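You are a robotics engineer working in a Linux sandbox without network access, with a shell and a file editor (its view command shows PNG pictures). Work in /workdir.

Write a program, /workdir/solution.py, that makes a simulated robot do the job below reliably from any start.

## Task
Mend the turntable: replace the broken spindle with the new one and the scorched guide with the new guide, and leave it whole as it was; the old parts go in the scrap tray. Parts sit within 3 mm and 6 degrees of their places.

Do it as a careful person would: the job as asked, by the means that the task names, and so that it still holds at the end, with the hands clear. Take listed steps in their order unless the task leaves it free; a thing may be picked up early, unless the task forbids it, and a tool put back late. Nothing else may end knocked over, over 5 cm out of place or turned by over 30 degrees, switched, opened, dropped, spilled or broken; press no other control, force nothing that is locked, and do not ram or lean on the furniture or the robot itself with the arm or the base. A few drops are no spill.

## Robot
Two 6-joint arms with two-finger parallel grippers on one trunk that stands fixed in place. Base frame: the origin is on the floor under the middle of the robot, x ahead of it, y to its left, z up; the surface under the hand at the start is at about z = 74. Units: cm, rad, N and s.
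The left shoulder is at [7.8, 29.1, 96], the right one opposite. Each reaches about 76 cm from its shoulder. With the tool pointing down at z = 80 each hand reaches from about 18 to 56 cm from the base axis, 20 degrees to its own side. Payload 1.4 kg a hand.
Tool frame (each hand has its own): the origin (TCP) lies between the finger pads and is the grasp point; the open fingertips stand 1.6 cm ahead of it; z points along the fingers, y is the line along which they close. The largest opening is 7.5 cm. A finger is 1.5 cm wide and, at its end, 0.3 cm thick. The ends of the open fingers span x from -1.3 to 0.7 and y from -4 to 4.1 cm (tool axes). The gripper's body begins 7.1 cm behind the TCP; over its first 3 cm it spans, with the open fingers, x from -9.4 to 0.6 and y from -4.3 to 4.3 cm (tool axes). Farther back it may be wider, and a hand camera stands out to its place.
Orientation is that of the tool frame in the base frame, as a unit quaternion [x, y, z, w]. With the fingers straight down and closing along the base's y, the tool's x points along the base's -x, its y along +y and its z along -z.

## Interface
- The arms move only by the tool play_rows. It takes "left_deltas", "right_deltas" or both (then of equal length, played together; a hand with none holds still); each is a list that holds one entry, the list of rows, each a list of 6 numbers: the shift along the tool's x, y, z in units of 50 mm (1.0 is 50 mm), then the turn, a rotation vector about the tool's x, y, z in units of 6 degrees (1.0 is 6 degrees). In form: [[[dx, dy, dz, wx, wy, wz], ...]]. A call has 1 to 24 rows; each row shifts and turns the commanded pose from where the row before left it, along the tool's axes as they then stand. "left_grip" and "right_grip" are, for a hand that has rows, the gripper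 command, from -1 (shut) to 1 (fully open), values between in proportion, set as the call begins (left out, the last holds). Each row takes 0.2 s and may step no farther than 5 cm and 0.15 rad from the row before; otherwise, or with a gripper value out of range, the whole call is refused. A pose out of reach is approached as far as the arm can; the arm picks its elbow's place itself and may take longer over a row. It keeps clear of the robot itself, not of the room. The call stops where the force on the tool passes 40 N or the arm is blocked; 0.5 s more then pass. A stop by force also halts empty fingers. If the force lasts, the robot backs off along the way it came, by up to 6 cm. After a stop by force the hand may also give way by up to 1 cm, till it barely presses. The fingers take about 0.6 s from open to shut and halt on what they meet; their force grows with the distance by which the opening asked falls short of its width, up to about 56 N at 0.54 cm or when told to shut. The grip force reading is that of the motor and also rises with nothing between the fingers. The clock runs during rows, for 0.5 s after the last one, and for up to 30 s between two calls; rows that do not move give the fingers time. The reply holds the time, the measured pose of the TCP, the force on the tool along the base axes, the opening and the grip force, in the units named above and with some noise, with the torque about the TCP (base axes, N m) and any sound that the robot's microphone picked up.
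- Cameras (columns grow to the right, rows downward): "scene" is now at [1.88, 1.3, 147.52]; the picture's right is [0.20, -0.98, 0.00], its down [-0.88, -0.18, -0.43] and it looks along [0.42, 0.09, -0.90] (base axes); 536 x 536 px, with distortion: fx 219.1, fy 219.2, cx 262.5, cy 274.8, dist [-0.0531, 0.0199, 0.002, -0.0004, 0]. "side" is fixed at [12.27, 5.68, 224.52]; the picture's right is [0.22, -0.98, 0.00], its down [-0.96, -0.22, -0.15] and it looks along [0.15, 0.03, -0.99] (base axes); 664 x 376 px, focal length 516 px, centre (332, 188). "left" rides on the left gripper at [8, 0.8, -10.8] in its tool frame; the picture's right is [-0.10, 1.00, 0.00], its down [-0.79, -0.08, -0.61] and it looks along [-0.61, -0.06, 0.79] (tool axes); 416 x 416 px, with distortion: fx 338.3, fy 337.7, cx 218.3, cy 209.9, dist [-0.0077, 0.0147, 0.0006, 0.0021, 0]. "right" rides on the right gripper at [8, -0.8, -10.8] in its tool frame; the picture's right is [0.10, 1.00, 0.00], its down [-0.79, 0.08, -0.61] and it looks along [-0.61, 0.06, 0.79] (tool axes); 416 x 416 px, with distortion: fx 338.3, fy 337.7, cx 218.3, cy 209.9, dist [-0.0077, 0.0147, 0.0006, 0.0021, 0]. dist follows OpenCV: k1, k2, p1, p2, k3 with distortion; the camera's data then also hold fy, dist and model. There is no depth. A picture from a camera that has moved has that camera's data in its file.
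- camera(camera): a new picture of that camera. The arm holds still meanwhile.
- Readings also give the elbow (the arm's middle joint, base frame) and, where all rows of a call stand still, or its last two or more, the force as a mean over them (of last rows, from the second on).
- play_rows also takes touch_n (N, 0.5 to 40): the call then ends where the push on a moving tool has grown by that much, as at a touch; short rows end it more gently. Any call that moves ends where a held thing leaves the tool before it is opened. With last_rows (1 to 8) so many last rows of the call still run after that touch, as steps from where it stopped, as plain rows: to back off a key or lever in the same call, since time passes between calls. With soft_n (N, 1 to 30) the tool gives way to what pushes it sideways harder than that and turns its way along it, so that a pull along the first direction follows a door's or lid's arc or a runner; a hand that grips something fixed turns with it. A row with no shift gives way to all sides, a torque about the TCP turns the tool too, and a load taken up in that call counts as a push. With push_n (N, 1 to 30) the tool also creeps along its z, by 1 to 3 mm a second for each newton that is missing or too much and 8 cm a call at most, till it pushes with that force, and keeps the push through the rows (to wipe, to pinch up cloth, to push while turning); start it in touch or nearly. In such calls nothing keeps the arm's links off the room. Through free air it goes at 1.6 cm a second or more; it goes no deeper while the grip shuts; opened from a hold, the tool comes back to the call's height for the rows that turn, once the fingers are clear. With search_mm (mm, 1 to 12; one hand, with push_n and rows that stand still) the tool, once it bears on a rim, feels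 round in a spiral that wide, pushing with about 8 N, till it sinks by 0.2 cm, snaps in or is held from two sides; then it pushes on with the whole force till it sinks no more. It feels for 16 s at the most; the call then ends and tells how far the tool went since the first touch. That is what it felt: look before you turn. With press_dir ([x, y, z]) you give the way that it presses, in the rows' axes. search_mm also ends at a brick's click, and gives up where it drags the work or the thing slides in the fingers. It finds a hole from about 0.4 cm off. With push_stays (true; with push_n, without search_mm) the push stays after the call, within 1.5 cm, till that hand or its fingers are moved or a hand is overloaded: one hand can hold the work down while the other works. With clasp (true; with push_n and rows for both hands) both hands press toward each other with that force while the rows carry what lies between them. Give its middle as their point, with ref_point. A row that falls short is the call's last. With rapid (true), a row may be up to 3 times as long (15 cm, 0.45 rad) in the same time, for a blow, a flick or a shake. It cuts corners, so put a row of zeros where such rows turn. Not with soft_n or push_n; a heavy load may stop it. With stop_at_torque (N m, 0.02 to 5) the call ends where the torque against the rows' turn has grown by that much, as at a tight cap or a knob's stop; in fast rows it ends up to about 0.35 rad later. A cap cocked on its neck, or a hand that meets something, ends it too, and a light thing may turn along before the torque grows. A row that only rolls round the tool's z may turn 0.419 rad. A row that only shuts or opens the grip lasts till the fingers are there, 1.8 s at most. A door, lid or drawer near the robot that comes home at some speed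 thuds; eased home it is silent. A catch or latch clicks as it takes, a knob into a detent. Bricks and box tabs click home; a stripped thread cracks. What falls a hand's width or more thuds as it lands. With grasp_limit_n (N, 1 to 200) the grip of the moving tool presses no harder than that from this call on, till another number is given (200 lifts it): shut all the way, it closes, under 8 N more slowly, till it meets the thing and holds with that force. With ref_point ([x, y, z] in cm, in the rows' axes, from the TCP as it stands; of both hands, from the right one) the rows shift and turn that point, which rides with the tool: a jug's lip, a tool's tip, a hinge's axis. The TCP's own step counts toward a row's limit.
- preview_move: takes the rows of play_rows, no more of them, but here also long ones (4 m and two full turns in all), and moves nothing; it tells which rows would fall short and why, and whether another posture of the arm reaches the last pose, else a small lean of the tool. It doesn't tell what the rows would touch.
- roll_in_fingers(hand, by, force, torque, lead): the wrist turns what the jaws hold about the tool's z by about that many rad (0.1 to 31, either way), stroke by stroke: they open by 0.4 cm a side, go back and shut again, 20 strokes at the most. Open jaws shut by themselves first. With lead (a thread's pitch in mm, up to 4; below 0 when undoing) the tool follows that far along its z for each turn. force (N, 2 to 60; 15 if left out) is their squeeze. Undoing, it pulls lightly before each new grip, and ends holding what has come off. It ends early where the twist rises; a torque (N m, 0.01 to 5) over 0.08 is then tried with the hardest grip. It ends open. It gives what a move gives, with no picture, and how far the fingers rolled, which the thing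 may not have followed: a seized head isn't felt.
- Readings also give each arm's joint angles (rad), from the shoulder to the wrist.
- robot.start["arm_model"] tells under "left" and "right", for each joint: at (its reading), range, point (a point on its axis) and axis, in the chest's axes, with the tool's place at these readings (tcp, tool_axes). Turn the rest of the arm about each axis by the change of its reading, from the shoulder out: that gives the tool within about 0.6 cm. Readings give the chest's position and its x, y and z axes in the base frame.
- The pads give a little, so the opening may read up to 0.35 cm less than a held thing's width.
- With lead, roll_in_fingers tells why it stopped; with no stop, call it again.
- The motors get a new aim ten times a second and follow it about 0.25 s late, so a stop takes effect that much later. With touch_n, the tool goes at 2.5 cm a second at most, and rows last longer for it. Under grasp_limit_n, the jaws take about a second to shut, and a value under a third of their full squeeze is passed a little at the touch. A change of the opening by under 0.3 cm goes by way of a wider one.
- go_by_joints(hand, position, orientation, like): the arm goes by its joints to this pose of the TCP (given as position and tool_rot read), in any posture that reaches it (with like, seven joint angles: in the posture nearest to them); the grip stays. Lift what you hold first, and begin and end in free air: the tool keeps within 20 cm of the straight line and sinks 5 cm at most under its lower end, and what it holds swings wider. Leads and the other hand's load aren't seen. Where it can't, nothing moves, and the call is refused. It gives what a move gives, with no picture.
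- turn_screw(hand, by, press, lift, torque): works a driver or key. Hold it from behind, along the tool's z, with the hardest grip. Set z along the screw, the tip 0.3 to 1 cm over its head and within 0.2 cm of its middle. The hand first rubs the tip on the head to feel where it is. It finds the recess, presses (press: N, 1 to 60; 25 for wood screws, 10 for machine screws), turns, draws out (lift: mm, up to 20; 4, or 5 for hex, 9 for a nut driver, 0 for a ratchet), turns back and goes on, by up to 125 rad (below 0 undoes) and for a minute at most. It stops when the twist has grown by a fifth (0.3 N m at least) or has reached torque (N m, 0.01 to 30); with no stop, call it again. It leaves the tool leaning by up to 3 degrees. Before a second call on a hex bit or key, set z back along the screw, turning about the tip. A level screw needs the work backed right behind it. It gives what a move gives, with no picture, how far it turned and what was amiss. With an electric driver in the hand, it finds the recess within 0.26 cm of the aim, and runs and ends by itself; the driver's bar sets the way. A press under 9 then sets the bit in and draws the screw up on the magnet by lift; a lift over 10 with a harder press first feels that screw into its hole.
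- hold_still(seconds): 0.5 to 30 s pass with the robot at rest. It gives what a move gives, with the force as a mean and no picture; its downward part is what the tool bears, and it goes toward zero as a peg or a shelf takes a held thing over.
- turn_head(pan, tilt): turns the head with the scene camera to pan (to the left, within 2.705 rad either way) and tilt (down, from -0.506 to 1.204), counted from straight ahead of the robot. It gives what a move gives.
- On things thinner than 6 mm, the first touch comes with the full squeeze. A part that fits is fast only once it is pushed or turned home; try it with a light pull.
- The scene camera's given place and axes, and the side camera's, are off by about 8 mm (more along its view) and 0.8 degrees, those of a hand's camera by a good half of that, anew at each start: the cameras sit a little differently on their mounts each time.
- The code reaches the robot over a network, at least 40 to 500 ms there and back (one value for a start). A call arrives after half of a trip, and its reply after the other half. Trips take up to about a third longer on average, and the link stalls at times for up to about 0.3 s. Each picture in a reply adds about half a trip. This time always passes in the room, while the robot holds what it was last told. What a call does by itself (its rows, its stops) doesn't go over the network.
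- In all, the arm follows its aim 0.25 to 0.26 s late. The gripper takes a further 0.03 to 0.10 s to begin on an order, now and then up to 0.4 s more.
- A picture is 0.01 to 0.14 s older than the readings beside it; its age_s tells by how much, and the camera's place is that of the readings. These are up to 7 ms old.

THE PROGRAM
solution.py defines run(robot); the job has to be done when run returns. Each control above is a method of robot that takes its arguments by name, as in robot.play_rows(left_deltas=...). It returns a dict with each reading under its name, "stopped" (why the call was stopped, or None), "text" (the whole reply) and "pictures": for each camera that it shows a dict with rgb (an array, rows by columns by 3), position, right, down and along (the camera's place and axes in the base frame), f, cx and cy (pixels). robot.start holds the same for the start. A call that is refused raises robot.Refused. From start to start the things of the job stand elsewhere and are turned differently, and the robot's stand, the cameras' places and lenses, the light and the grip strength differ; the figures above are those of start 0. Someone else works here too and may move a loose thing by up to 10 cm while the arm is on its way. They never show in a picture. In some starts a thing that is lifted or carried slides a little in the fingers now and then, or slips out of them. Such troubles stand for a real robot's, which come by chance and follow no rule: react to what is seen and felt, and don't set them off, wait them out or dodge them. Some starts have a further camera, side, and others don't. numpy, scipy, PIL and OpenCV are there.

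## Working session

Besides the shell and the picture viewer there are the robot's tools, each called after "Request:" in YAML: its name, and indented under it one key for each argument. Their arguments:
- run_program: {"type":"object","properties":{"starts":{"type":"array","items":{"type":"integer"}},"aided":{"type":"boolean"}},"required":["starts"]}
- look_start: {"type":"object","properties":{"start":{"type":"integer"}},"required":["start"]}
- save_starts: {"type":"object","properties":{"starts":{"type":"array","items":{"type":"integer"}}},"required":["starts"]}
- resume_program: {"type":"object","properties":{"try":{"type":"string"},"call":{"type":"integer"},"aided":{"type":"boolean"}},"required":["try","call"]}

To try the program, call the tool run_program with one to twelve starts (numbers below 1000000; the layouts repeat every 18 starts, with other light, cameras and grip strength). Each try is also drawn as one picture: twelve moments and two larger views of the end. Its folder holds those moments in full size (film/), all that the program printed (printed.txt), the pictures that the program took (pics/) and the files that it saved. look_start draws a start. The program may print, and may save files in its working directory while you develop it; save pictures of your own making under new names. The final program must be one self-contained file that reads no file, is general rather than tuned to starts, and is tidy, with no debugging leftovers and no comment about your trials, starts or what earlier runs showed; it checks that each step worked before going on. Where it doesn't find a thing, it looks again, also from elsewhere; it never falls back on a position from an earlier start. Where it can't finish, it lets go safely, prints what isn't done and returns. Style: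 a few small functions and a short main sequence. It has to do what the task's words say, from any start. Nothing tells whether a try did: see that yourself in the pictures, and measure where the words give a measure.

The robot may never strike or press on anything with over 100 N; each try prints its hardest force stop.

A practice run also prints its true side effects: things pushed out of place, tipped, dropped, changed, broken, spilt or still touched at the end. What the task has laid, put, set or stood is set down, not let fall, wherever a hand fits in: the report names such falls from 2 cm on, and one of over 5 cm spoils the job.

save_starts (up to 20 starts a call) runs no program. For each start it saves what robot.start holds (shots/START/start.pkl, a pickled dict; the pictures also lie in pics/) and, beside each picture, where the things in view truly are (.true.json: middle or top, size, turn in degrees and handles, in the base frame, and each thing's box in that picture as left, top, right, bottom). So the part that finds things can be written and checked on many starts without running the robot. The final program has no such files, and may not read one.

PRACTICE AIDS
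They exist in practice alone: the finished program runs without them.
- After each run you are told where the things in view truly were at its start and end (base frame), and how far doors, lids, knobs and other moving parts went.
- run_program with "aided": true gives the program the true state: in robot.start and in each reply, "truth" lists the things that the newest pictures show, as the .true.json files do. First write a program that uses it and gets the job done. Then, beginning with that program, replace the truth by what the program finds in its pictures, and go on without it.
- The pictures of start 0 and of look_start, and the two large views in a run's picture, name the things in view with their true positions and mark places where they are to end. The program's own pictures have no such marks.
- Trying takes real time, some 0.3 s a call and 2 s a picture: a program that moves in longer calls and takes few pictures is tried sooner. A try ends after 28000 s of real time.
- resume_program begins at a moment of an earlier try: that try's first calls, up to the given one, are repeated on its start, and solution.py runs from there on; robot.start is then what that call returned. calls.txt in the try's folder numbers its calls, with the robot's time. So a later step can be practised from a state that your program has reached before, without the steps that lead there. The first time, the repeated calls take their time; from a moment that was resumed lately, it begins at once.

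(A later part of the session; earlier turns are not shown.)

Request:
run_program:
  starts: [37,42,43,46,47,48,49,51,53,64,82,45]
  aided: true

```text
start 37: the program ran to its end; ended at 580 s after 277 calls; force stops 0; side effects: none; picture: runs/044_start37/film.png
truly, at the start (base frame, cm): new guide middle [35.4, 44.6, 74.7], turned -94.0 degrees; glass platter middle [38.0, 13.0, 81.1], turned -90.0 degrees; new spindle middle [25.9, -21.1, 75.4], turned -16.0 degrees; scrap top [44.5, -19.0, 74.4], turned -90.0 degrees; drilled block middle [26.5, -12.0, 74.8], turned -90.0 degrees; first new guide wheel middle [34.8, 36.7, 74.7], turned to -0.0 degrees (shut 0.0, open 360.0); scrap tray middle [44.5, -19.0, 75.5], turned -90.0 degrees
truly, at the end (base frame, cm): new guide middle [38.0, 13.0, 79.2], turned -40.0 degrees; glass platter middle [37.9, 13.1, 81.1], turned -92.0 degrees; new spindle middle [38.0, 12.8, 79.0], turned -90.0 degrees; broken spindle middle [45.0, -18.9, 75.8], turned -89.0 degrees; scorched guide middle [45.0, -19.0, 75.1], turned -45.0 degrees; scrap top [44.5, -19.0, 74.4], turned -90.0 degrees; third scorched guide wheel middle [37.2, -21.1, 75.1], turned to -14.1 degrees (shut 0.0, open 360.0); first scorched guide wheel middle [50.6, -24.7, 75.1], turned to 7.1 degrees (shut 0.0, open 360.0); scrap tray middle [44.5, -19.0, 75.5], turned -90.0 degrees; drilled block middle [26.5, -12.0, 74.8], turned -90.0 degrees; second scorched guide wheel middle [47.0, -11.3, 75.1], turned to 3.4 degrees (shut 0.0, open 360.0)
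truly, parts that move: first new guide wheel turns from 0 (shut) to 360 (open) degrees: -0 at the start, -1.6 to 1.9 on the way, 1.9 at the end; third new guide wheel turns from 0 (shut) to 360 (open) degrees: -0 at the start, -0 to 2.4 on the way, 2.4 at the end; second new guide wheel turns from 0 (shut) to 360 (open) degrees: -0 at the start, -2.6 to -0 on the way, -2.6 at the end; third scorched guide wheel turns from 0 (shut) to 360 (open) degrees: -15.4 at the start, -15.4 to -14 on the way, -14.1 at the end; first scorched guide wheel turns from 0 (shut) to 360 (open) degrees: 3.8 at the start, 3.8 to 7.6 on the way, 7.1 at the end; second scorched guide wheel turns from 0 (shut) to 360 (open) degrees: 3.4 at the start, 3.4 to 3.4 on the way, 3.4 at the end

start 42: the program ran to its end; ended at 957 s after 451 calls; force stops 0; side effects: none; picture: runs/044_start42/film.png
truly, at the start (base frame, cm): new guide middle [44.3, 31.7, 74.7], turned -80.0 degrees; glass platter middle [43.0, -2.0, 81.1], turned -90.0 degrees; new spindle middle [24.8, -23.4, 75.4], turned 97.0 degrees; scorched guide middle [43.0, -2.0, 79.2], turned -40.0 degrees; scrap top [49.5, -34.0, 74.4], turned -90.0 degrees; drilled block middle [31.5, -27.0, 74.8], turned -90.0 degrees; first new guide wheel middle [45.7, 23.8, 74.7], turned to 0.0 degrees (shut 0.0, open 360.0); scrap tray middle [49.5, -34.0, 75.5], turned -90.0 degrees
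truly, at the end (base frame, cm): new guide middle [43.0, -1.9, 79.2], turned -40.0 degrees; glass platter middle [43.1, -2.0, 81.1], turned -90.0 degrees; new spindle middle [43.0, -2.2, 79.0], turned -91.0 degrees; broken spindle middle [50.5, -34.4, 75.8], turned -92.0 degrees; scorched guide middle [50.1, -33.5, 75.1], turned -45.0 degrees; scrap top [49.5, -34.0, 74.4], turned -90.0 degrees; third scorched guide wheel middle [42.4, -35.7, 75.1], turned to -27.7 degrees (shut 0.0, open 360.0); drilled block middle [31.5, -27.0, 74.8], turned -90.0 degrees; scrap tray middle [49.5, -34.0, 75.5], turned -90.0 degrees; first scorched guide wheel middle [55.8, -39.1, 75.1], turned to 5.1 degrees (shut 0.0, open 360.0); second scorched guide wheel middle [52.1, -25.8, 75.1], turned to -1.8 degrees (shut 0.0, open 360.0)
truly, parts that move: first new guide wheel turns from 0 (shut) to 360 (open) degrees: 0 at the start, -106.3 to 0 on the way, -106 at the end; third new guide wheel turns from 0 (shut) to 360 (open) degrees: -0 at the start, -0 to 9.1 on the way, 9.1 at the end; second new guide wheel turns from 0 (shut) to 360 (open) degrees: -0 at the start, -688 to -0 on the way, -674.1 at the end; third scorched guide wheel turns from 0 (shut) to 360 (open) degrees: -28.1 at the start, -29 to -27.5 on the way, -27.7 at the end; first scorched guide wheel turns from 0 (shut) to 360 (open) degrees: 3.1 at the start, 1.9 to 5.1 on the way, 5.1 at the end; second scorched guide wheel turns from 0 (shut) to 360 (open) degrees: 3.6 at the start, -2.2 to 3.6 on the way, -1.8 at the end
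glass platter: it is not between the fingers; trying again
scorched guide: it is not between the fingers; trying again
scorched guide: it is not between the fingers; trying again

start 43: the program ran to its end; ended at 1882 s after 931 calls; force stops 0; side effects: none; picture: runs/044_start43/film.png
truly, at the start (base frame, cm): new guide middle [43.3, 41.2, 74.7], turned -71.0 degrees; glass platter middle [43.0, 13.0, 81.1], turned -90.0 degrees; new spindle middle [33.7, -23.4, 75.4], turned 0.0 degrees; scrap top [49.5, -19.0, 74.4], turned -90.0 degrees; drilled block middle [31.5, -12.0, 74.8], turned -90.0 degrees; first new guide wheel middle [45.9, 33.7, 74.7], turned to -0.0 degrees (shut 0.0, open 360.0); third new guide wheel middle [35.4, 42.8, 74.7], turned to -0.0 degrees (shut 0.0, open 360.0); scrap tray middle [49.5, -19.0, 75.5], turned -90.0 degrees; second new guide wheel middle [48.5, 47.3, 74.7], turned to -0.0 degrees (shut 0.0, open 360.0)
truly, at the end (base frame, cm): new guide middle [42.1, 9.0, 79.9], turned -30.0 degrees; glass platter middle [42.9, 13.2, 81.2], turned -90.0 degrees; new spindle middle [43.0, 12.8, 79.0], turned -90.0 degrees; broken spindle middle [50.1, -19.1, 75.8], turned -94.0 degrees; scorched guide middle [49.9, -18.8, 75.1], turned -45.0 degrees; scrap top [49.5, -19.0, 74.4], turned -90.0 degrees; third new guide wheel middle [35.2, 5.0, 80.0], turned to -514.2 degrees (shut 0.0, open 360.0); drilled block middle [31.5, -12.0, 74.8], turned -90.0 degrees; third scorched guide wheel middle [42.1, -20.8, 75.1], turned to -24.2 degrees (shut 0.0, open 360.0); scrap tray middle [49.5, -19.0, 75.5], turned -90.0 degrees; leaflet middle [75.6, 12.2, 87.3], turned -89.0 degrees
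truly, parts that move: first new guide wheel turns from 0 (shut) to 360 (open) degrees: -0 at the start, -0 to 307.9 on the way, 307.9 at the end; third new guide wheel turns from 0 (shut) to 360 (open) degrees: -0 at the start, -514.2 to 0.6 on the way, -514.2 at the end; second new guide wheel turns from 0 (shut) to 360 (open) degrees: -0 at the start, -0.9 to 89.4 on the way, 89.4 at the end; third scorched guide wheel turns from 0 (shut) to 360 (open) degrees: -24 at the start, -24.2 to -23.9 on the way, -24.2 at the end; first scorched guide wheel turns from 0 (shut) to 360 (open) degrees: 13 at the start, 13 to 19.3 on the way, 19.3 at the end; second scorched guide wheel turns from 0 (shut) to 360 (open) degrees: 4.9 at the start, 1 to 5.5 on the way, 1.3 at the end
glass platter: it is not between the fingers; trying again
glass platter: it does not go home; trying again
glass platter: it does not go home; trying again
glass platter: there is no way to it; trying again
EXC GiveUp('the glass platter does not get to its place')

start 46: the program ran to its end; ended at 622 s after 344 calls; force stops 0; side effects: none; picture: runs/044_start46/film.png
truly, at the start (base frame, cm): new guide middle [46.1, 42.0, 74.7], turned -66.0 degrees; glass platter middle [48.0, 13.0, 81.1], turned -90.0 degrees; new spindle middle [31.5, -14.1, 75.2], turned -95.0 degrees; scorched guide middle [48.0, 13.0, 79.2], turned -40.0 degrees; scrap top [54.5, -19.0, 74.4], turned -90.0 degrees; drilled block middle [36.2, -15.4, 74.8], turned -92.0 degrees; third new guide wheel middle [38.1, 42.8, 74.7], turned to -0.0 degrees (shut 0.0, open 360.0); scrap tray middle [54.5, -19.0, 75.5], turned -90.0 degrees; second new guide wheel middle [50.7, 48.5, 74.7],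 turned to -0.0 degrees (shut 0.0, open 360.0)
truly, at the end (base frame, cm): new guide middle [48.0, 13.0, 79.2], turned -39.0 degrees; glass platter middle [48.0, 13.1, 81.1], turned -90.0 degrees; new spindle middle [48.0, 12.8, 79.1], turned -90.0 degrees; broken spindle middle [55.3, -19.2, 75.8], turned -105.0 degrees; scorched guide middle [55.4, -18.7, 75.1], turned -45.0 degrees; scrap top [54.5, -19.0, 74.4], turned -90.0 degrees; third scorched guide wheel middle [47.6, -20.8, 75.1], turned to -4.2 degrees (shut 0.0, open 360.0); drilled block middle [36.2, -15.4, 74.8], turned -92.0 degrees; scrap tray middle [54.5, -19.0, 75.5], turned -90.0 degrees; first scorched guide wheel middle [61.0, -24.4, 75.1], turned to -3.7 degrees (shut 0.0, open 360.0)
truly, parts that move: third new guide wheel turns from 0 (shut) to 360 (open) degrees: -0 at the start, -0.7 to -0 on the way, -0.6 at the end; second new guide wheel turns from 0 (shut) to 360 (open) degrees: -0 at the start, -2 to -0 on the way, -1.5 at the end; first new guide wheel turns from 0 (shut) to 360 (open) degrees: 0 at the start, 0 to 3 on the way, 3 at the end; third scorched guide wheel turns from 0 (shut) to 360 (open) degrees: -5.9 at the start, -5.9 to -4.1 on the way, -4.2 at the end; first scorched guide wheel turns from 0 (shut) to 360 (open) degrees: -3.7 at the start, -3.7 to -3.7 on the way, -3.7 at the end; second scorched guide wheel turns from 0 (shut) to 360 (open) degrees: -11.5 at the start, -17.5 to -11.5 on the way, -17.3 at the end

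start 47: the program ran to its end; ended at 653 s after 317 calls; force stops 0; side effects: none; picture: runs/044_start47/film.png
truly, at the start (base frame, cm): new guide middle [34.9, 40.6, 74.7], turned -69.0 degrees; glass platter middle [43.0, 8.0, 81.1], turned -90.0 degrees; new spindle middle [30.0, -24.4, 75.4], turned 149.0 degrees; scorched guide middle [43.0, 8.0, 79.2], turned -40.0 degrees; scrap top [49.5, -24.0, 74.4], turned -90.0 degrees; drilled block middle [33.0, -22.6, 74.8], turned -101.0 degrees; scrap tray middle [49.5, -24.0, 75.5], turned -90.0 degrees; first new guide wheel middle [37.8, 33.2, 74.7], turned to 0.0 degrees (shut 0.0, open 360.0)
truly, at the end (base frame, cm): new guide middle [43.0, 8.1, 79.2], turned -40.0 degrees; glass platter middle [42.9, 7.9, 81.1], turned -91.0 degrees; new spindle middle [43.0, 7.8, 79.0], turned -90.0 degrees; broken spindle middle [50.2, -24.0, 75.8], turned -91.0 degrees; scorched guide middle [49.8, -23.9, 75.1], turned -45.0 degrees; scrap top [49.5, -24.0, 74.4], turned -90.0 degrees; third scorched guide wheel middle [42.1, -25.9, 75.1], turned to -49.9 degrees (shut 0.0, open 360.0); drilled block middle [33.0, -22.6, 74.8], turned -101.0 degrees; scrap tray middle [49.5, -24.0, 75.5], turned -90.0 degrees; first scorched guide wheel middle [55.5, -29.6, 75.1], turned to 1.2 degrees (shut 0.0, open 360.0); second scorched guide wheel middle [52.0, -16.2, 75.1], turned to -6.2 degrees (shut 0.0, open 360.0)
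truly, parts that move: first new guide wheel turns from 0 (shut) to 360 (open) degrees: 0 at the start, -0.6 to 0.5 on the way, 0.5 at the end; second new guide wheel turns from 0 (shut) to 360 (open) degrees: -0 at the start, -1.7 to -0 on the way, -1.1 at the end; third new guide wheel turns from 0 (shut) to 360 (open) degrees: -0 at the start, -0 to 1.4 on the way, 1.4 at the end; third scorched guide wheel turns from 0 (shut) to 360 (open) degrees: -48.6 at the start, -50 to -48.6 on the way, -49.9 at the end; first scorched guide wheel turns from 0 (shut) to 360 (open) degrees: -1 at the start, -1.2 to 1.5 on the way, 1.2 at the end; second scorched guide wheel turns from 0 (shut) to 360 (open) degrees: -1.5 at the start, -6.2 to -1.5 on the way, -6.2 at the end

start 48: the program ran to its end; ended at 481 s after 279 calls; force stops 0; side effects: none; picture: runs/044_start48/film.png
truly, at the start (base frame, cm): new guide middle [41.6, 25.2, 74.7], turned -82.0 degrees; glass platter middle [48.0, -7.0, 81.1], turned -90.0 degrees; new spindle middle [29.2, -25.8, 75.4], turned -58.0 degrees; scorched guide middle [48.0, -7.0, 79.2], turned -40.0 degrees; scrap top [54.5, -39.0, 74.4], turned -90.0 degrees; drilled block middle [36.5, -32.0, 74.8], turned -90.0 degrees; first new guide wheel middle [42.8, 17.3, 74.7], turned to 0.0 degrees (shut 0.0, open 360.0); scrap tray middle [54.5, -39.0, 75.5], turned -90.0 degrees
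truly, at the end (base frame, cm): new guide middle [48.0, -7.0, 79.2], turned -40.0 degrees; glass platter middle [48.0, -7.2, 81.1], turned -89.0 degrees; new spindle middle [48.0, -7.2, 79.0], turned -91.0 degrees; broken spindle middle [55.4, -39.1, 75.8], turned -92.0 degrees; scorched guide middle [54.8, -38.7, 75.1], turned -46.0 degrees; scrap top [54.5, -39.0, 74.4], turned -90.0 degrees; drilled block middle [36.5, -32.0, 74.8], turned -90.0 degrees; third scorched guide wheel middle [47.0, -40.6, 75.1], turned to 4.2 degrees (shut 0.0, open 360.0); scrap tray middle [54.5, -39.0, 75.5], turned -90.0 degrees; second scorched guide wheel middle [57.0, -31.0, 75.1], turned to -8.9 degrees (shut 0.0, open 360.0); first scorched guide wheel middle [60.4, -44.4, 75.1], turned to 2.3 degrees (shut 0.0, open 360.0)
truly, parts that move: first new guide wheel turns from 0 (shut) to 360 (open) degrees: 0 at the start, 0 to 0.9 on the way, 0.9 at the end; second new guide wheel turns from 0 (shut) to 360 (open) degrees: -0 at the start, -1.4 to -0 on the way, -1.4 at the end; third new guide wheel turns from 0 (shut) to 360 (open) degrees: -0 at the start, -0.6 to -0 on the way, -0.6 at the end; third scorched guide wheel turns from 0 (shut) to 360 (open) degrees: 5.9 at the start, 4.2 to 5.9 on the way, 4.2 at the end; second scorched guide wheel turns from 0 (shut) to 360 (open) degrees: -7.6 at the start, -8.9 to -6.2 on the way, -8.9 at the end; first scorched guide wheel turns from 0 (shut) to 360 (open) degrees: 1.8 at the start, 1.8 to 2.3 on the way, 2.3 at the end

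start 49: the program ran to its end; ended at 555 s after 278 calls; force stops 0; side effects: none; picture: runs/044_start49/film.png
truly, at the start (base frame, cm): new guide middle [42.5, 39.4, 74.7], turned -57.0 degrees; glass platter middle [43.0, 8.0, 81.1], turned -90.0 degrees; new spindle middle [26.0, -16.7, 75.4], turned 6.0 degrees; scorched guide middle [43.0, 8.0, 79.2], turned -40.0 degrees; scrap top [49.5, -24.0, 74.4], turned -90.0 degrees; drilled block middle [31.5, -17.0, 74.8], turned -90.0 degrees; third new guide wheel middle [34.5, 39.0, 74.7], turned to -0.0 degrees (shut 0.0, open 360.0); first new guide wheel middle [46.9, 32.8, 74.7], turned to 0.0 degrees (shut 0.0, open 360.0); scrap tray middle [49.5, -24.0, 75.5], turned -90.0 degrees
truly, at the end (base frame, cm): new guide middle [43.0, 8.1, 79.2], turned -40.0 degrees; glass platter middle [42.9, 8.1, 81.1], turned -89.0 degrees; new spindle middle [43.0, 7.8, 79.0], turned -90.0 degrees; broken spindle middle [50.4, -24.1, 75.8], turned -89.0 degrees; scorched guide middle [49.9, -23.9, 75.1], turned -45.0 degrees; scrap top [49.5, -24.0, 74.4], turned -90.0 degrees; third scorched guide wheel middle [42.2, -26.0, 75.1], turned to -0.6 degrees (shut 0.0, open 360.0); drilled block middle [31.5, -17.0, 74.8], turned -90.0 degrees; scrap tray middle [49.5, -24.0, 75.5], turned -90.0 degrees; first scorched guide wheel middle [55.6, -29.5, 75.1], turned to -1.0 degrees (shut 0.0, open 360.0); second scorched guide wheel middle [52.0, -16.2, 75.1], turned to -13.4 degrees (shut 0.0, open 360.0)
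truly, parts that move: third new guide wheel turns from 0 (shut) to 360 (open) degrees: -0 at the start, -0.1 to -0 on the way, -0.1 at the end; first new guide wheel turns from 0 (shut) to 360 (open) degrees: 0 at the start, 0 to 1.5 on the way, 1.5 at the end; second new guide wheel turns from 0 (shut) to 360 (open) degrees: -0 at the start, -0.7 to -0 on the way, -0.6 at the end; third scorched guide wheel turns from 0 (shut) to 360 (open) degrees: 0.8 at the start, -0.6 to 0.8 on the way, -0.6 at the end; second scorched guide wheel turns from 0 (shut) to 360 (open) degrees: -8.8 at the start, -13.4 to -8.8 on the way, -13.4 at the end; first scorched guide wheel turns from 0 (shut) to 360 (open) degrees: 1.4 at the start, -1 to 4 on the way, -1 at the end

start 51: the program ran to its end; ended at 658 s after 307 calls; force stops 0; side effects: none; picture: runs/044_start51/film.png
truly, at the start (base frame, cm): new guide middle [50.5, 33.9, 74.7], turned -65.0 degrees; glass platter middle [48.0, 3.0, 81.1], turned -90.0 degrees; new spindle middle [36.1, -31.6, 75.4], turned 5.0 degrees; scrap top [54.5, -29.0, 74.4], turned -90.0 degrees; drilled block middle [36.5, -22.0, 74.8], turned -90.0 degrees; third new guide wheel middle [42.6, 34.6, 74.7], turned to -0.0 degrees (shut 0.0, open 360.0); second new guide wheel middle [55.2, 40.4, 74.7], turned to -0.0 degrees (shut 0.0, open 360.0); scrap tray middle [54.5, -29.0, 75.5], turned -90.0 degrees
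truly, at the end (base frame, cm): new guide middle [48.0, 3.0, 79.2], turned -40.0 degrees; glass platter middle [48.1, 3.0, 81.1], turned -89.0 degrees; new spindle middle [48.0, 2.8, 79.0], turned -90.0 degrees; broken spindle middle [55.4, -28.9, 75.8], turned -89.0 degrees; scorched guide middle [55.0, -28.7, 75.1], turned -45.0 degrees; scrap top [54.5, -29.0, 74.4], turned -90.0 degrees; third scorched guide wheel middle [47.2, -30.7, 75.1], turned to -51.1 degrees (shut 0.0, open 360.0); drilled block middle [36.5, -22.0, 74.8], turned -90.0 degrees; scrap tray middle [54.5, -29.0, 75.5], turned -90.0 degrees; first scorched guide wheel middle [60.6, -34.3, 75.1], turned to 7.3 degrees (shut 0.0, open 360.0); second scorched guide wheel middle [57.1, -20.9, 75.1], turned to 70.8 degrees (shut 0.0, open 360.0)
truly, parts that move: third new guide wheel turns from 0 (shut) to 360 (open) degrees: -0 at the start, -0.6 to -0 on the way, -0.5 at the end; second new guide wheel turns from 0 (shut) to 360 (open) degrees: -0 at the start, -2.3 to -0 on the way, -2.2 at the end; first new guide wheel turns from 0 (shut) to 360 (open) degrees: -0 at the start, -2.1 to -0 on the way, -1.5 at the end; third scorched guide wheel turns from 0 (shut) to 360 (open) degrees: -49.8 at the start, -51.1 to -49.8 on the way, -51.1 at the end; first scorched guide wheel turns from 0 (shut) to 360 (open) degrees: -4.7 at the start, -4.7 to 7.3 on the way, 7.3 at the end; second scorched guide wheel turns from 0 (shut) to 360 (open) degrees: 72.6 at the start, 70.2 to 75.7 on the way, 70.8 at the end

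start 53: the program ran to its end; ended at 603 s after 296 calls; force stops 0; side effects: none; picture: runs/044_start53/film.png
truly, at the start (base frame, cm): new guide middle [36.5, 46.1, 74.7], turned -64.0 degrees; glass platter middle [43.0, 13.0, 81.1], turned -90.0 degrees; new spindle middle [29.5, -10.4, 75.4], turned -122.0 degrees; scrap top [49.5, -19.0, 74.4], turned -90.0 degrees; drilled block middle [28.6, -14.9, 74.8], turned -85.0 degrees; scrap tray middle [49.5, -19.0, 75.5], turned -90.0 degrees; first new guide wheel middle [39.9, 38.9, 74.7], turned to -0.0 degrees (shut 0.0, open 360.0)
truly, at the end (base frame, cm): new guide middle [42.8, 13.0, 79.2], turned -41.0 degrees; glass platter middle [42.9, 13.1, 81.1], turned -90.0 degrees; new spindle middle [43.0, 12.8, 79.0], turned -90.0 degrees; broken spindle middle [50.3, -18.8, 75.8], turned -91.0 degrees; scorched guide middle [50.0, -18.8, 75.1], turned -45.0 degrees; scrap top [49.5, -19.0, 74.4], turned -90.0 degrees; third scorched guide wheel middle [42.3, -20.8, 75.1], turned to -5.5 degrees (shut 0.0, open 360.0); drilled block middle [28.6, -14.9, 74.8], turned -85.0 degrees; scrap tray middle [49.5, -19.0, 75.5], turned -90.0 degrees; first scorched guide wheel middle [55.7, -24.5, 75.1], turned to -0.0 degrees (shut 0.0, open 360.0); second scorched guide wheel middle [52.2, -11.1, 75.1], turned to 0.4 degrees (shut 0.0, open 360.0)
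truly, parts that move: first new guide wheel turns from 0 (shut) to 360 (open) degrees: -0 at the start, -0.7 to -0 on the way, -0 at the end; third new guide wheel turns from 0 (shut) to 360 (open) degrees: -0 at the start, -0.4 to -0 on the way, -0.4 at the end; second new guide wheel turns from 0 (shut) to 360 (open) degrees: -0 at the start, -0.7 to -0 on the way, -0.7 at the end; third scorched guide wheel turns from 0 (shut) to 360 (open) degrees: -3.3 at the start, -5.6 to -3.3 on the way, -5.5 at the end; first scorched guide wheel turns from 0 (shut) to 360 (open) degrees: -0 at the start, -0 to -0 on the way, -0 at the end; second scorched guide wheel turns from 0 (shut) to 360 (open) degrees: 0.9 at the start, 0.4 to 1 on the way, 0.4 at the end

start 64: the program ran to its end; ended at 778 s after 393 calls; force stops 0; side effects: none; picture: runs/044_start64/film.png
truly, at the start (base frame, cm): new guide middle [46.1, 42.0, 74.7], turned -66.0 degrees; glass platter middle [48.0, 13.0, 81.1], turned -90.0 degrees; new spindle middle [31.5, -14.1, 75.2], turned -95.0 degrees; scrap top [54.5, -19.0, 74.4], turned -90.0 degrees; drilled block middle [36.2, -15.4, 74.8], turned -92.0 degrees; first new guide wheel middle [49.4, 34.7, 74.7], turned to 0.0 degrees (shut 0.0, open 360.0); scrap tray middle [54.5, -19.0, 75.5], turned -90.0 degrees
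truly, at the end (base frame, cm): new guide middle [47.7, 45.4, 75.8], turned -64.0 degrees; glass platter middle [43.6, 64.1, 75.2], turned -79.0 degrees; new spindle middle [48.0, 12.8, 79.2], turned -90.0 degrees; broken spindle middle [55.4, -18.9, 75.8], turned -98.0 degrees; scorched guide middle [55.3, -18.7, 75.1], turned -45.0 degrees; scrap top [54.5, -19.0, 74.4], turned -90.0 degrees; first new guide wheel middle [51.3, 38.3, 74.7], turned to -1.8 degrees (shut 0.0, open 360.0); second new guide wheel middle [52.2, 52.0, 76.7], turned to -0.9 degrees (shut 0.0, open 360.0); third scorched guide wheel middle [47.5, -20.7, 75.1], turned to -5.6 degrees (shut 0.0, open 360.0); scrap tray middle [54.5, -19.0, 75.5], turned -90.0 degrees; drilled block middle [36.2, -15.4, 74.8], turned -92.0 degrees; first scorched guide wheel middle [60.9, -24.4, 75.1], turned to 12.0 degrees (shut 0.0, open 360.0); leaflet middle [79.9, 18.7, 87.3], turned -100.0 degrees
truly, parts that move: first new guide wheel turns from 0 (shut) to 360 (open) degrees: 0 at the start, -1.8 to 0 on the way, -1.8 at the end; third new guide wheel turns from 0 (shut) to 360 (open) degrees: -0 at the start, -0 to 0.3 on the way, 0.3 at the end; second new guide wheel turns from 0 (shut) to 360 (open) degrees: -0 at the start, -0.9 to -0 on the way, -0.9 at the end; third scorched guide wheel turns from 0 (shut) to 360 (open) degrees: -3.4 at the start, -5.7 to -3.4 on the way, -5.6 at the end; first scorched guide wheel turns from 0 (shut) to 360 (open) degrees: 5.6 at the start, 5.6 to 12 on the way, 12 at the end; second scorched guide wheel turns from 0 (shut) to 360 (open) degrees: 5.4 at the start, 2 to 7.4 on the way, 2 at the end
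new guide: it is not between the fingers; trying again
new guide: it has been moved; trying again
new guide: it has been moved; trying again
new guide: it has been moved; trying again
new guide: it has been moved; trying again
new guide: it has been moved; trying again
new guide: it has been moved; trying again
new guide: it has been moved; trying again
new guide: it has been moved; trying again
new guide: it has been moved; trying again
new guide: it has been moved; trying again
new guide: it has been moved; trying again
EXC GiveUp('the new guide does not get to its place')

start 82: the program ran to its end; ended at 719 s after 384 calls; force stops 0; side effects: none; picture: runs/044_start82/film.png
truly, at the start (base frame, cm): new guide middle [46.1, 42.0, 74.7], turned -66.0 degrees; glass platter middle [48.0, 13.0, 81.1], turned -90.0 degrees; new spindle middle [31.5, -14.1, 75.2], turned -95.0 degrees; scrap top [54.5, -19.0, 74.4], turned -90.0 degrees; drilled block middle [36.2, -15.4, 74.8], turned -92.0 degrees; third new guide wheel middle [38.1, 42.8, 74.7], turned to -0.0 degrees (shut 0.0, open 360.0); scrap tray middle [54.5, -19.0, 75.5], turned -90.0 degrees; second new guide wheel middle [50.8, 48.4, 74.7], turned to -0.0 degrees (shut 0.0, open 360.0)
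truly, at the end (base frame, cm): new guide middle [48.0, 13.1, 79.2], turned -40.0 degrees; glass platter middle [47.9, 13.1, 81.1], turned -89.0 degrees; new spindle middle [48.0, 12.8, 79.1], turned -90.0 degrees; broken spindle middle [55.3, -18.9, 75.8], turned -98.0 degrees; scorched guide middle [55.1, -18.8, 75.1], turned -42.0 degrees; scrap top [54.5, -19.0, 74.4], turned -90.0 degrees; third scorched guide wheel middle [47.5, -21.2, 75.1], turned to -26.2 degrees (shut 0.0, open 360.0); drilled block middle [36.2, -15.4, 74.8], turned -92.0 degrees; scrap tray middle [54.5, -19.0, 75.5], turned -90.0 degrees; first scorched guide wheel middle [61.0, -24.2, 75.1], turned to -13.0 degrees (shut 0.0, open 360.0); second scorched guide wheel middle [56.8, -11.0, 75.1], turned to -27.7 degrees (shut 0.0, open 360.0)
truly, parts that move: third new guide wheel turns from 0 (shut) to 360 (open) degrees: -0 at the start, -0 to 0.8 on the way, 0.8 at the end; second new guide wheel turns from 0 (shut) to 360 (open) degrees: -0 at the start, -1.7 to -0 on the way, -1.5 at the end; first new guide wheel turns from 0 (shut) to 360 (open) degrees: 0 at the start, 0 to 2.6 on the way, 2.6 at the end; third scorched guide wheel turns from 0 (shut) to 360 (open) degrees: -23.3 at the start, -26.2 to -23.3 on the way, -26.2 at the end; first scorched guide wheel turns from 0 (shut) to 360 (open) degrees: -5.2 at the start, -16.6 to -5.2 on the way, -13 at the end; second scorched guide wheel turns from 0 (shut) to 360 (open) degrees: 6.2 at the start, -27.7 to 9.2 on the way, -27.7 at the end
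new spindle: its way is blocked; trying again
scorched guide: it is not between the fingers; trying again

start 45: the program ran to its end; ended at 763 s after 421 calls; force stops 0; side effects: none; picture: runs/044_start45/film.png
truly, at the start (base frame, cm): new guide middle [44.1, 22.2, 74.7], turned -64.0 degrees; glass platter middle [43.0, -7.0, 81.1], turned -90.0 degrees; new spindle middle [31.1, -40.5, 75.4], turned -85.0 degrees; scrap top [49.5, -39.0, 74.4], turned -90.0 degrees; drilled block middle [31.5, -32.0, 74.8], turned -90.0 degrees; scrap tray middle [49.5, -39.0, 75.5], turned -90.0 degrees; third new guide wheel middle [36.1, 22.7, 74.7], turned to -0.0 degrees (shut 0.0, open 360.0); second new guide wheel middle [48.6, 28.8, 74.7], turned to -0.0 degrees (shut 0.0, open 360.0)
truly, at the end (base frame, cm): new guide middle [43.0, -7.0, 79.2], turned -160.0 degrees; glass platter middle [43.0, -7.1, 81.1], turned -90.0 degrees; new spindle middle [43.0, -7.2, 79.0], turned -90.0 degrees; broken spindle middle [50.6, -39.1, 75.8], turned -93.0 degrees; scorched guide middle [50.4, -38.8, 75.1], turned -45.0 degrees; scrap top [49.5, -39.0, 74.4], turned -90.0 degrees; third scorched guide wheel middle [42.6, -40.9, 75.1], turned to -1.8 degrees (shut 0.0, open 360.0); drilled block middle [31.5, -32.0, 74.8], turned -90.0 degrees; scrap tray middle [49.5, -39.0, 75.5], turned -90.0 degrees; second scorched guide wheel middle [52.4, -31.1, 75.1], turned to 2.2 degrees (shut 0.0, open 360.0); first scorched guide wheel middle [56.1, -44.4, 75.1], turned to 1.8 degrees (shut 0.0, open 360.0)
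truly, parts that move: third new guide wheel turns from 0 (shut) to 360 (open) degrees: -0 at the start, -0 to 2 on the way, 2 at the end; second new guide wheel turns from 0 (shut) to 360 (open) degrees: -0 at the start, -2.3 to -0 on the way, -2.3 at the end; first new guide wheel turns from 0 (shut) to 360 (open) degrees: -0 at the start, -0.4 to 2.2 on the way, 2.2 at the end; third scorched guide wheel turns from 0 (shut) to 360 (open) degrees: -2.8 at the start, -2.8 to -1.8 on the way, -1.8 at the end; second scorched guide wheel turns from 0 (shut) to 360 (open) degrees: -6.4 at the start, -6.9 to 2.2 on the way, 2.2 at the end; first scorched guide wheel turns from 0 (shut) to 360 (open) degrees: 1.8 at the start, 1.8 to 1.8 on the way, 1.8 at the end
new spindle: it does not go home; trying again
new guide: it is not between the fingers; trying again
```

```bash
cd /workdir && wc -l src/* && cat src/k_main*
```

```text
   16 src/0_head.py
   84 src/a_geometry.py
  222 src/b_fit.py
  101 src/c_shapes.py
   55 src/d_kinematics.py
  109 src/e_belief.py
  195 src/f_arm.py
  140 src/g_bench.py
  232 src/h_things.py
  150 src/i_find.py
  257 src/j_handle.py
  181 src/k_main.py
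 1742 total
# ---------------------------------------------------------------- the job

LEEWAYS = (0.15, 0.15, 0.16, 0.17, 0.18, 0.2, 0.22, 0.24, 0.24, 0.24, 0.24, 0.24)
MOST_MISFIT = 0.24
TRUST, GLASS_SHIFT = np.array([[0.15], [1.0]]), np.array([[0.28], [0.0]])


class Job(Finder):
    """The steps of the repair; each is repeated until the pictures show it done."""

    def bring(self, part, arrived, goals, arms, fitting=False):
        """Takes the part to one of the goals, by way of the bare table if no grasp suits both ends."""
        for leeway in LEEWAYS:
            self.require(part)
            if arrived(leeway):
                return
            poses = goals()
            plan = make_plan(self, part, poses, arms)
            transfer = Transfer(self, part, plan or self.plan_regrasp(part, poses, arms))
            try:
                if plan and fitting:
                    transfer.fit()
                else:
                    transfer.lay()
            except Retry as trouble:
                print(f"{part.name}: {trouble}; trying again")
                part.failed += (transfer.origin @ transfer.grasp.tool,)
            finally:
                transfer.let_go()
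        raise GiveUp(f"the {part.name} does not get to its place")

    def stopovers(self, part, goals, arms):
        """Lists of poses on the bare table that bring the part nearer to its goals, the most useful first."""
        def leading(poses, targets):
            good = np.array([any(ways_to_hold(self, part, pose, targets, arms)) for pose in poses])
            safe = good & np.roll(good, 1) & np.roll(good, -1)
            return list(compress(poses, safe if safe.any() else good))

        wish = apply(self.base.pose, [-12, 34 * arms[0].outward, -5])
        place = self.free_place(arms[0], part, wish, wish)
        stands = spins(shift(place) @ part.rests[0], 0, 360, 15)
        yield leading(stands, goals)
        if tilt(part.pose) > rad(20):
            turned = spins(part.lying_at(place), 0, 360, 15)
            yield leading(turned, goals)
            yield stands
            yield leading(turned, stands)
            yield spins(shift(place) @ part.on_edge, 0, 360, 15)

    def plan_regrasp(self, part, goals, arms):
        for poses in self.stopovers(part, goals, arms):
            plan = make_plan(self, part, poses, arms)
            if plan:
                return plan
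        raise GiveUp(f"no hand can take the {part.name}")

    def near_seat(self, part, pose, distance):
        return any(near(self.base.pose @ seat, pose, distance, 4) for seat in part.seats)

    def seated(self, part, leeway):
        """A part that enters a socket is centred by that."""
        centred = part.entry or norm(apply(inv(self.base.pose), part.point)[:2]) < leeway
        return centred and self.near_seat(part, part.pose, 0.5)

    def install(self, part, arms, arrived=None):
        def goals():
            return [self.base.pose @ seat for seat in part.seats]

        self.bring(part, arrived or partial(self.seated, part), goals, arms, fitting=True)

    def in_tray(self, part):
        self.require(self.tray)
        return (np.abs(apply(inv(self.tray.pose) @ part.pose, part.balls[:, :3])) < [11.3, 12.3, 3]).all()

    def scrap(self, part):
        """A part that has fallen into the tray is taken up again and set down, if a hand fits in."""
        def goals():
            floor = self.tray.pose @ up(-2.6)
            rest = part.lying_at(floor[:3, 3]) if tilt(part.pose) > rad(40) else floor @ part.rests[0]
            return spins(rest, 0, 360, 15)

        self.bring(part, lambda _: self.in_tray(part), goals, [self.right, self.left])
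        if part.fallen:
            with suppress(GiveUp):
                self.bring(part, lambda _: self.in_tray(part) and not part.fallen, goals, [self.right, self.left])

    def set_platter_aside(self):
        platter, guide = self.platter, self.new_guide

        def arrived(_):
            return platter.point[2] < TABLE_Z + 3 and norm(platter.point - guide.point) > platter.radius + 6

        def goals():
            place = self.free_place(self.left, platter, apply(self.base.pose, [0, 48, -5]), [38, 45])
            return spins(shift(place) @ platter.rests[0], 0, 360, 10)

        self.bring(platter, arrived, goals, [self.left])

    def find_old_guide(self):
        """The new guide is to be turned as the old one is."""
        base, guide = self.base, self.old_guide
        pictures = filter(self.see_hub, self.views(self.right, base.point, 30))
        if not any(self.spot(picture, guide, base.point, 1, guide.rests, base.point[2] - 0.4) for picture in pictures):
            self.require(guide)
        self.new_guide.seats = spins(GUIDE_SEAT @ turn("z", yaw(inv(base.pose) @ guide.pose)), 0, 360, 120)

    def replace_spindle(self):
        self.scrap(self.old_spindle)
        self.install(self.new_spindle, [self.right, self.left])

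    def replace_guide(self):
        self.scrap(self.old_guide)
        self.put_guide_in()

    def put_guide_in(self):
        """The platter must not lie on the guide or in its way."""
        self.new_guide.loosen(spread(0.4, 2))
        self.find(self.new_guide, patience=1)
        self.set_platter_aside()
        self.install(self.new_guide, [self.left, self.right])

    def misfits(self):
        """How far platter and guide lie off the spindle, from two sides: glass shifts things along a view."""
        parts, ways, offsets = (self.platter, self.new_guide), [], []
        for arm in (self.right, self.left):
            for picture in islice(self.views(arm, self.platter.point, 38), 3):
                self.see_hub(picture)
                spindle, *poses = found = [self.sighting(picture, part) for part in (self.new_spindle, *parts)]
                if all(pose is not None for pose in found) and self.near_seat(self.new_guide, poses[1], 1.5):
                    way = turn("z", -heading(self.base.point - arm.camera.point))[:2, :2]
                    ways.extend(TRUST * way)
                    offsets.extend(TRUST * (way @ (poses - spindle)[:, :2, 3].T + GLASS_SHIFT))
                    break
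        return norm(np.linalg.lstsq(ways, offsets, rcond=None)[0], axis=0) if ways else (np.inf, np.inf)

    def put_platter_back(self):
        """The platter may push the guide aside; then both are put in anew."""
        misfits = np.full(2, np.inf)

        def arrived(leeway):
            if not self.near_seat(self.platter, self.platter.pose, 0.6):
                return False
            misfits[:] = self.misfits()
            return misfits[0] < min(leeway + 0.06, MOST_MISFIT) or misfits[1] > MOST_MISFIT

        for attempt in range(5):
            if attempt:
                self.set_platter_aside()
                self.put_guide_in()
            self.install(self.platter, [self.left, self.right], arrived)
            if misfits.max() <= MOST_MISFIT:
                return
        raise GiveUp("the platter keeps pushing the guide aside")

    def check_scrap(self):
        self.scrap(self.old_spindle)
        self.scrap(self.old_guide)

    def clear_hands(self):
        for arm in (self.left, self.right, self.left):
            self.park(arm)


def run(robot):
    job = Job(robot)
    to_do = {"find the things": job.survey,
             "take the platter off": job.set_platter_aside,
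             "see how the old guide lies": job.find_old_guide,
             "replace the spindle": job.replace_spindle,
             "replace the guide": job.replace_guide,
             "put the platter back": job.put_platter_back,
             "check the scrap tray": job.check_scrap}
    try:
        for name, step in list(to_do.items()):
            step()
            del to_do[name]
        print("The turntable is mended.")
    except GiveUp as reason:
        print(f"Stopped, as {reason}. Not done: {', '.join(to_do)}.")
    finally:
        job.clear_hands()
```

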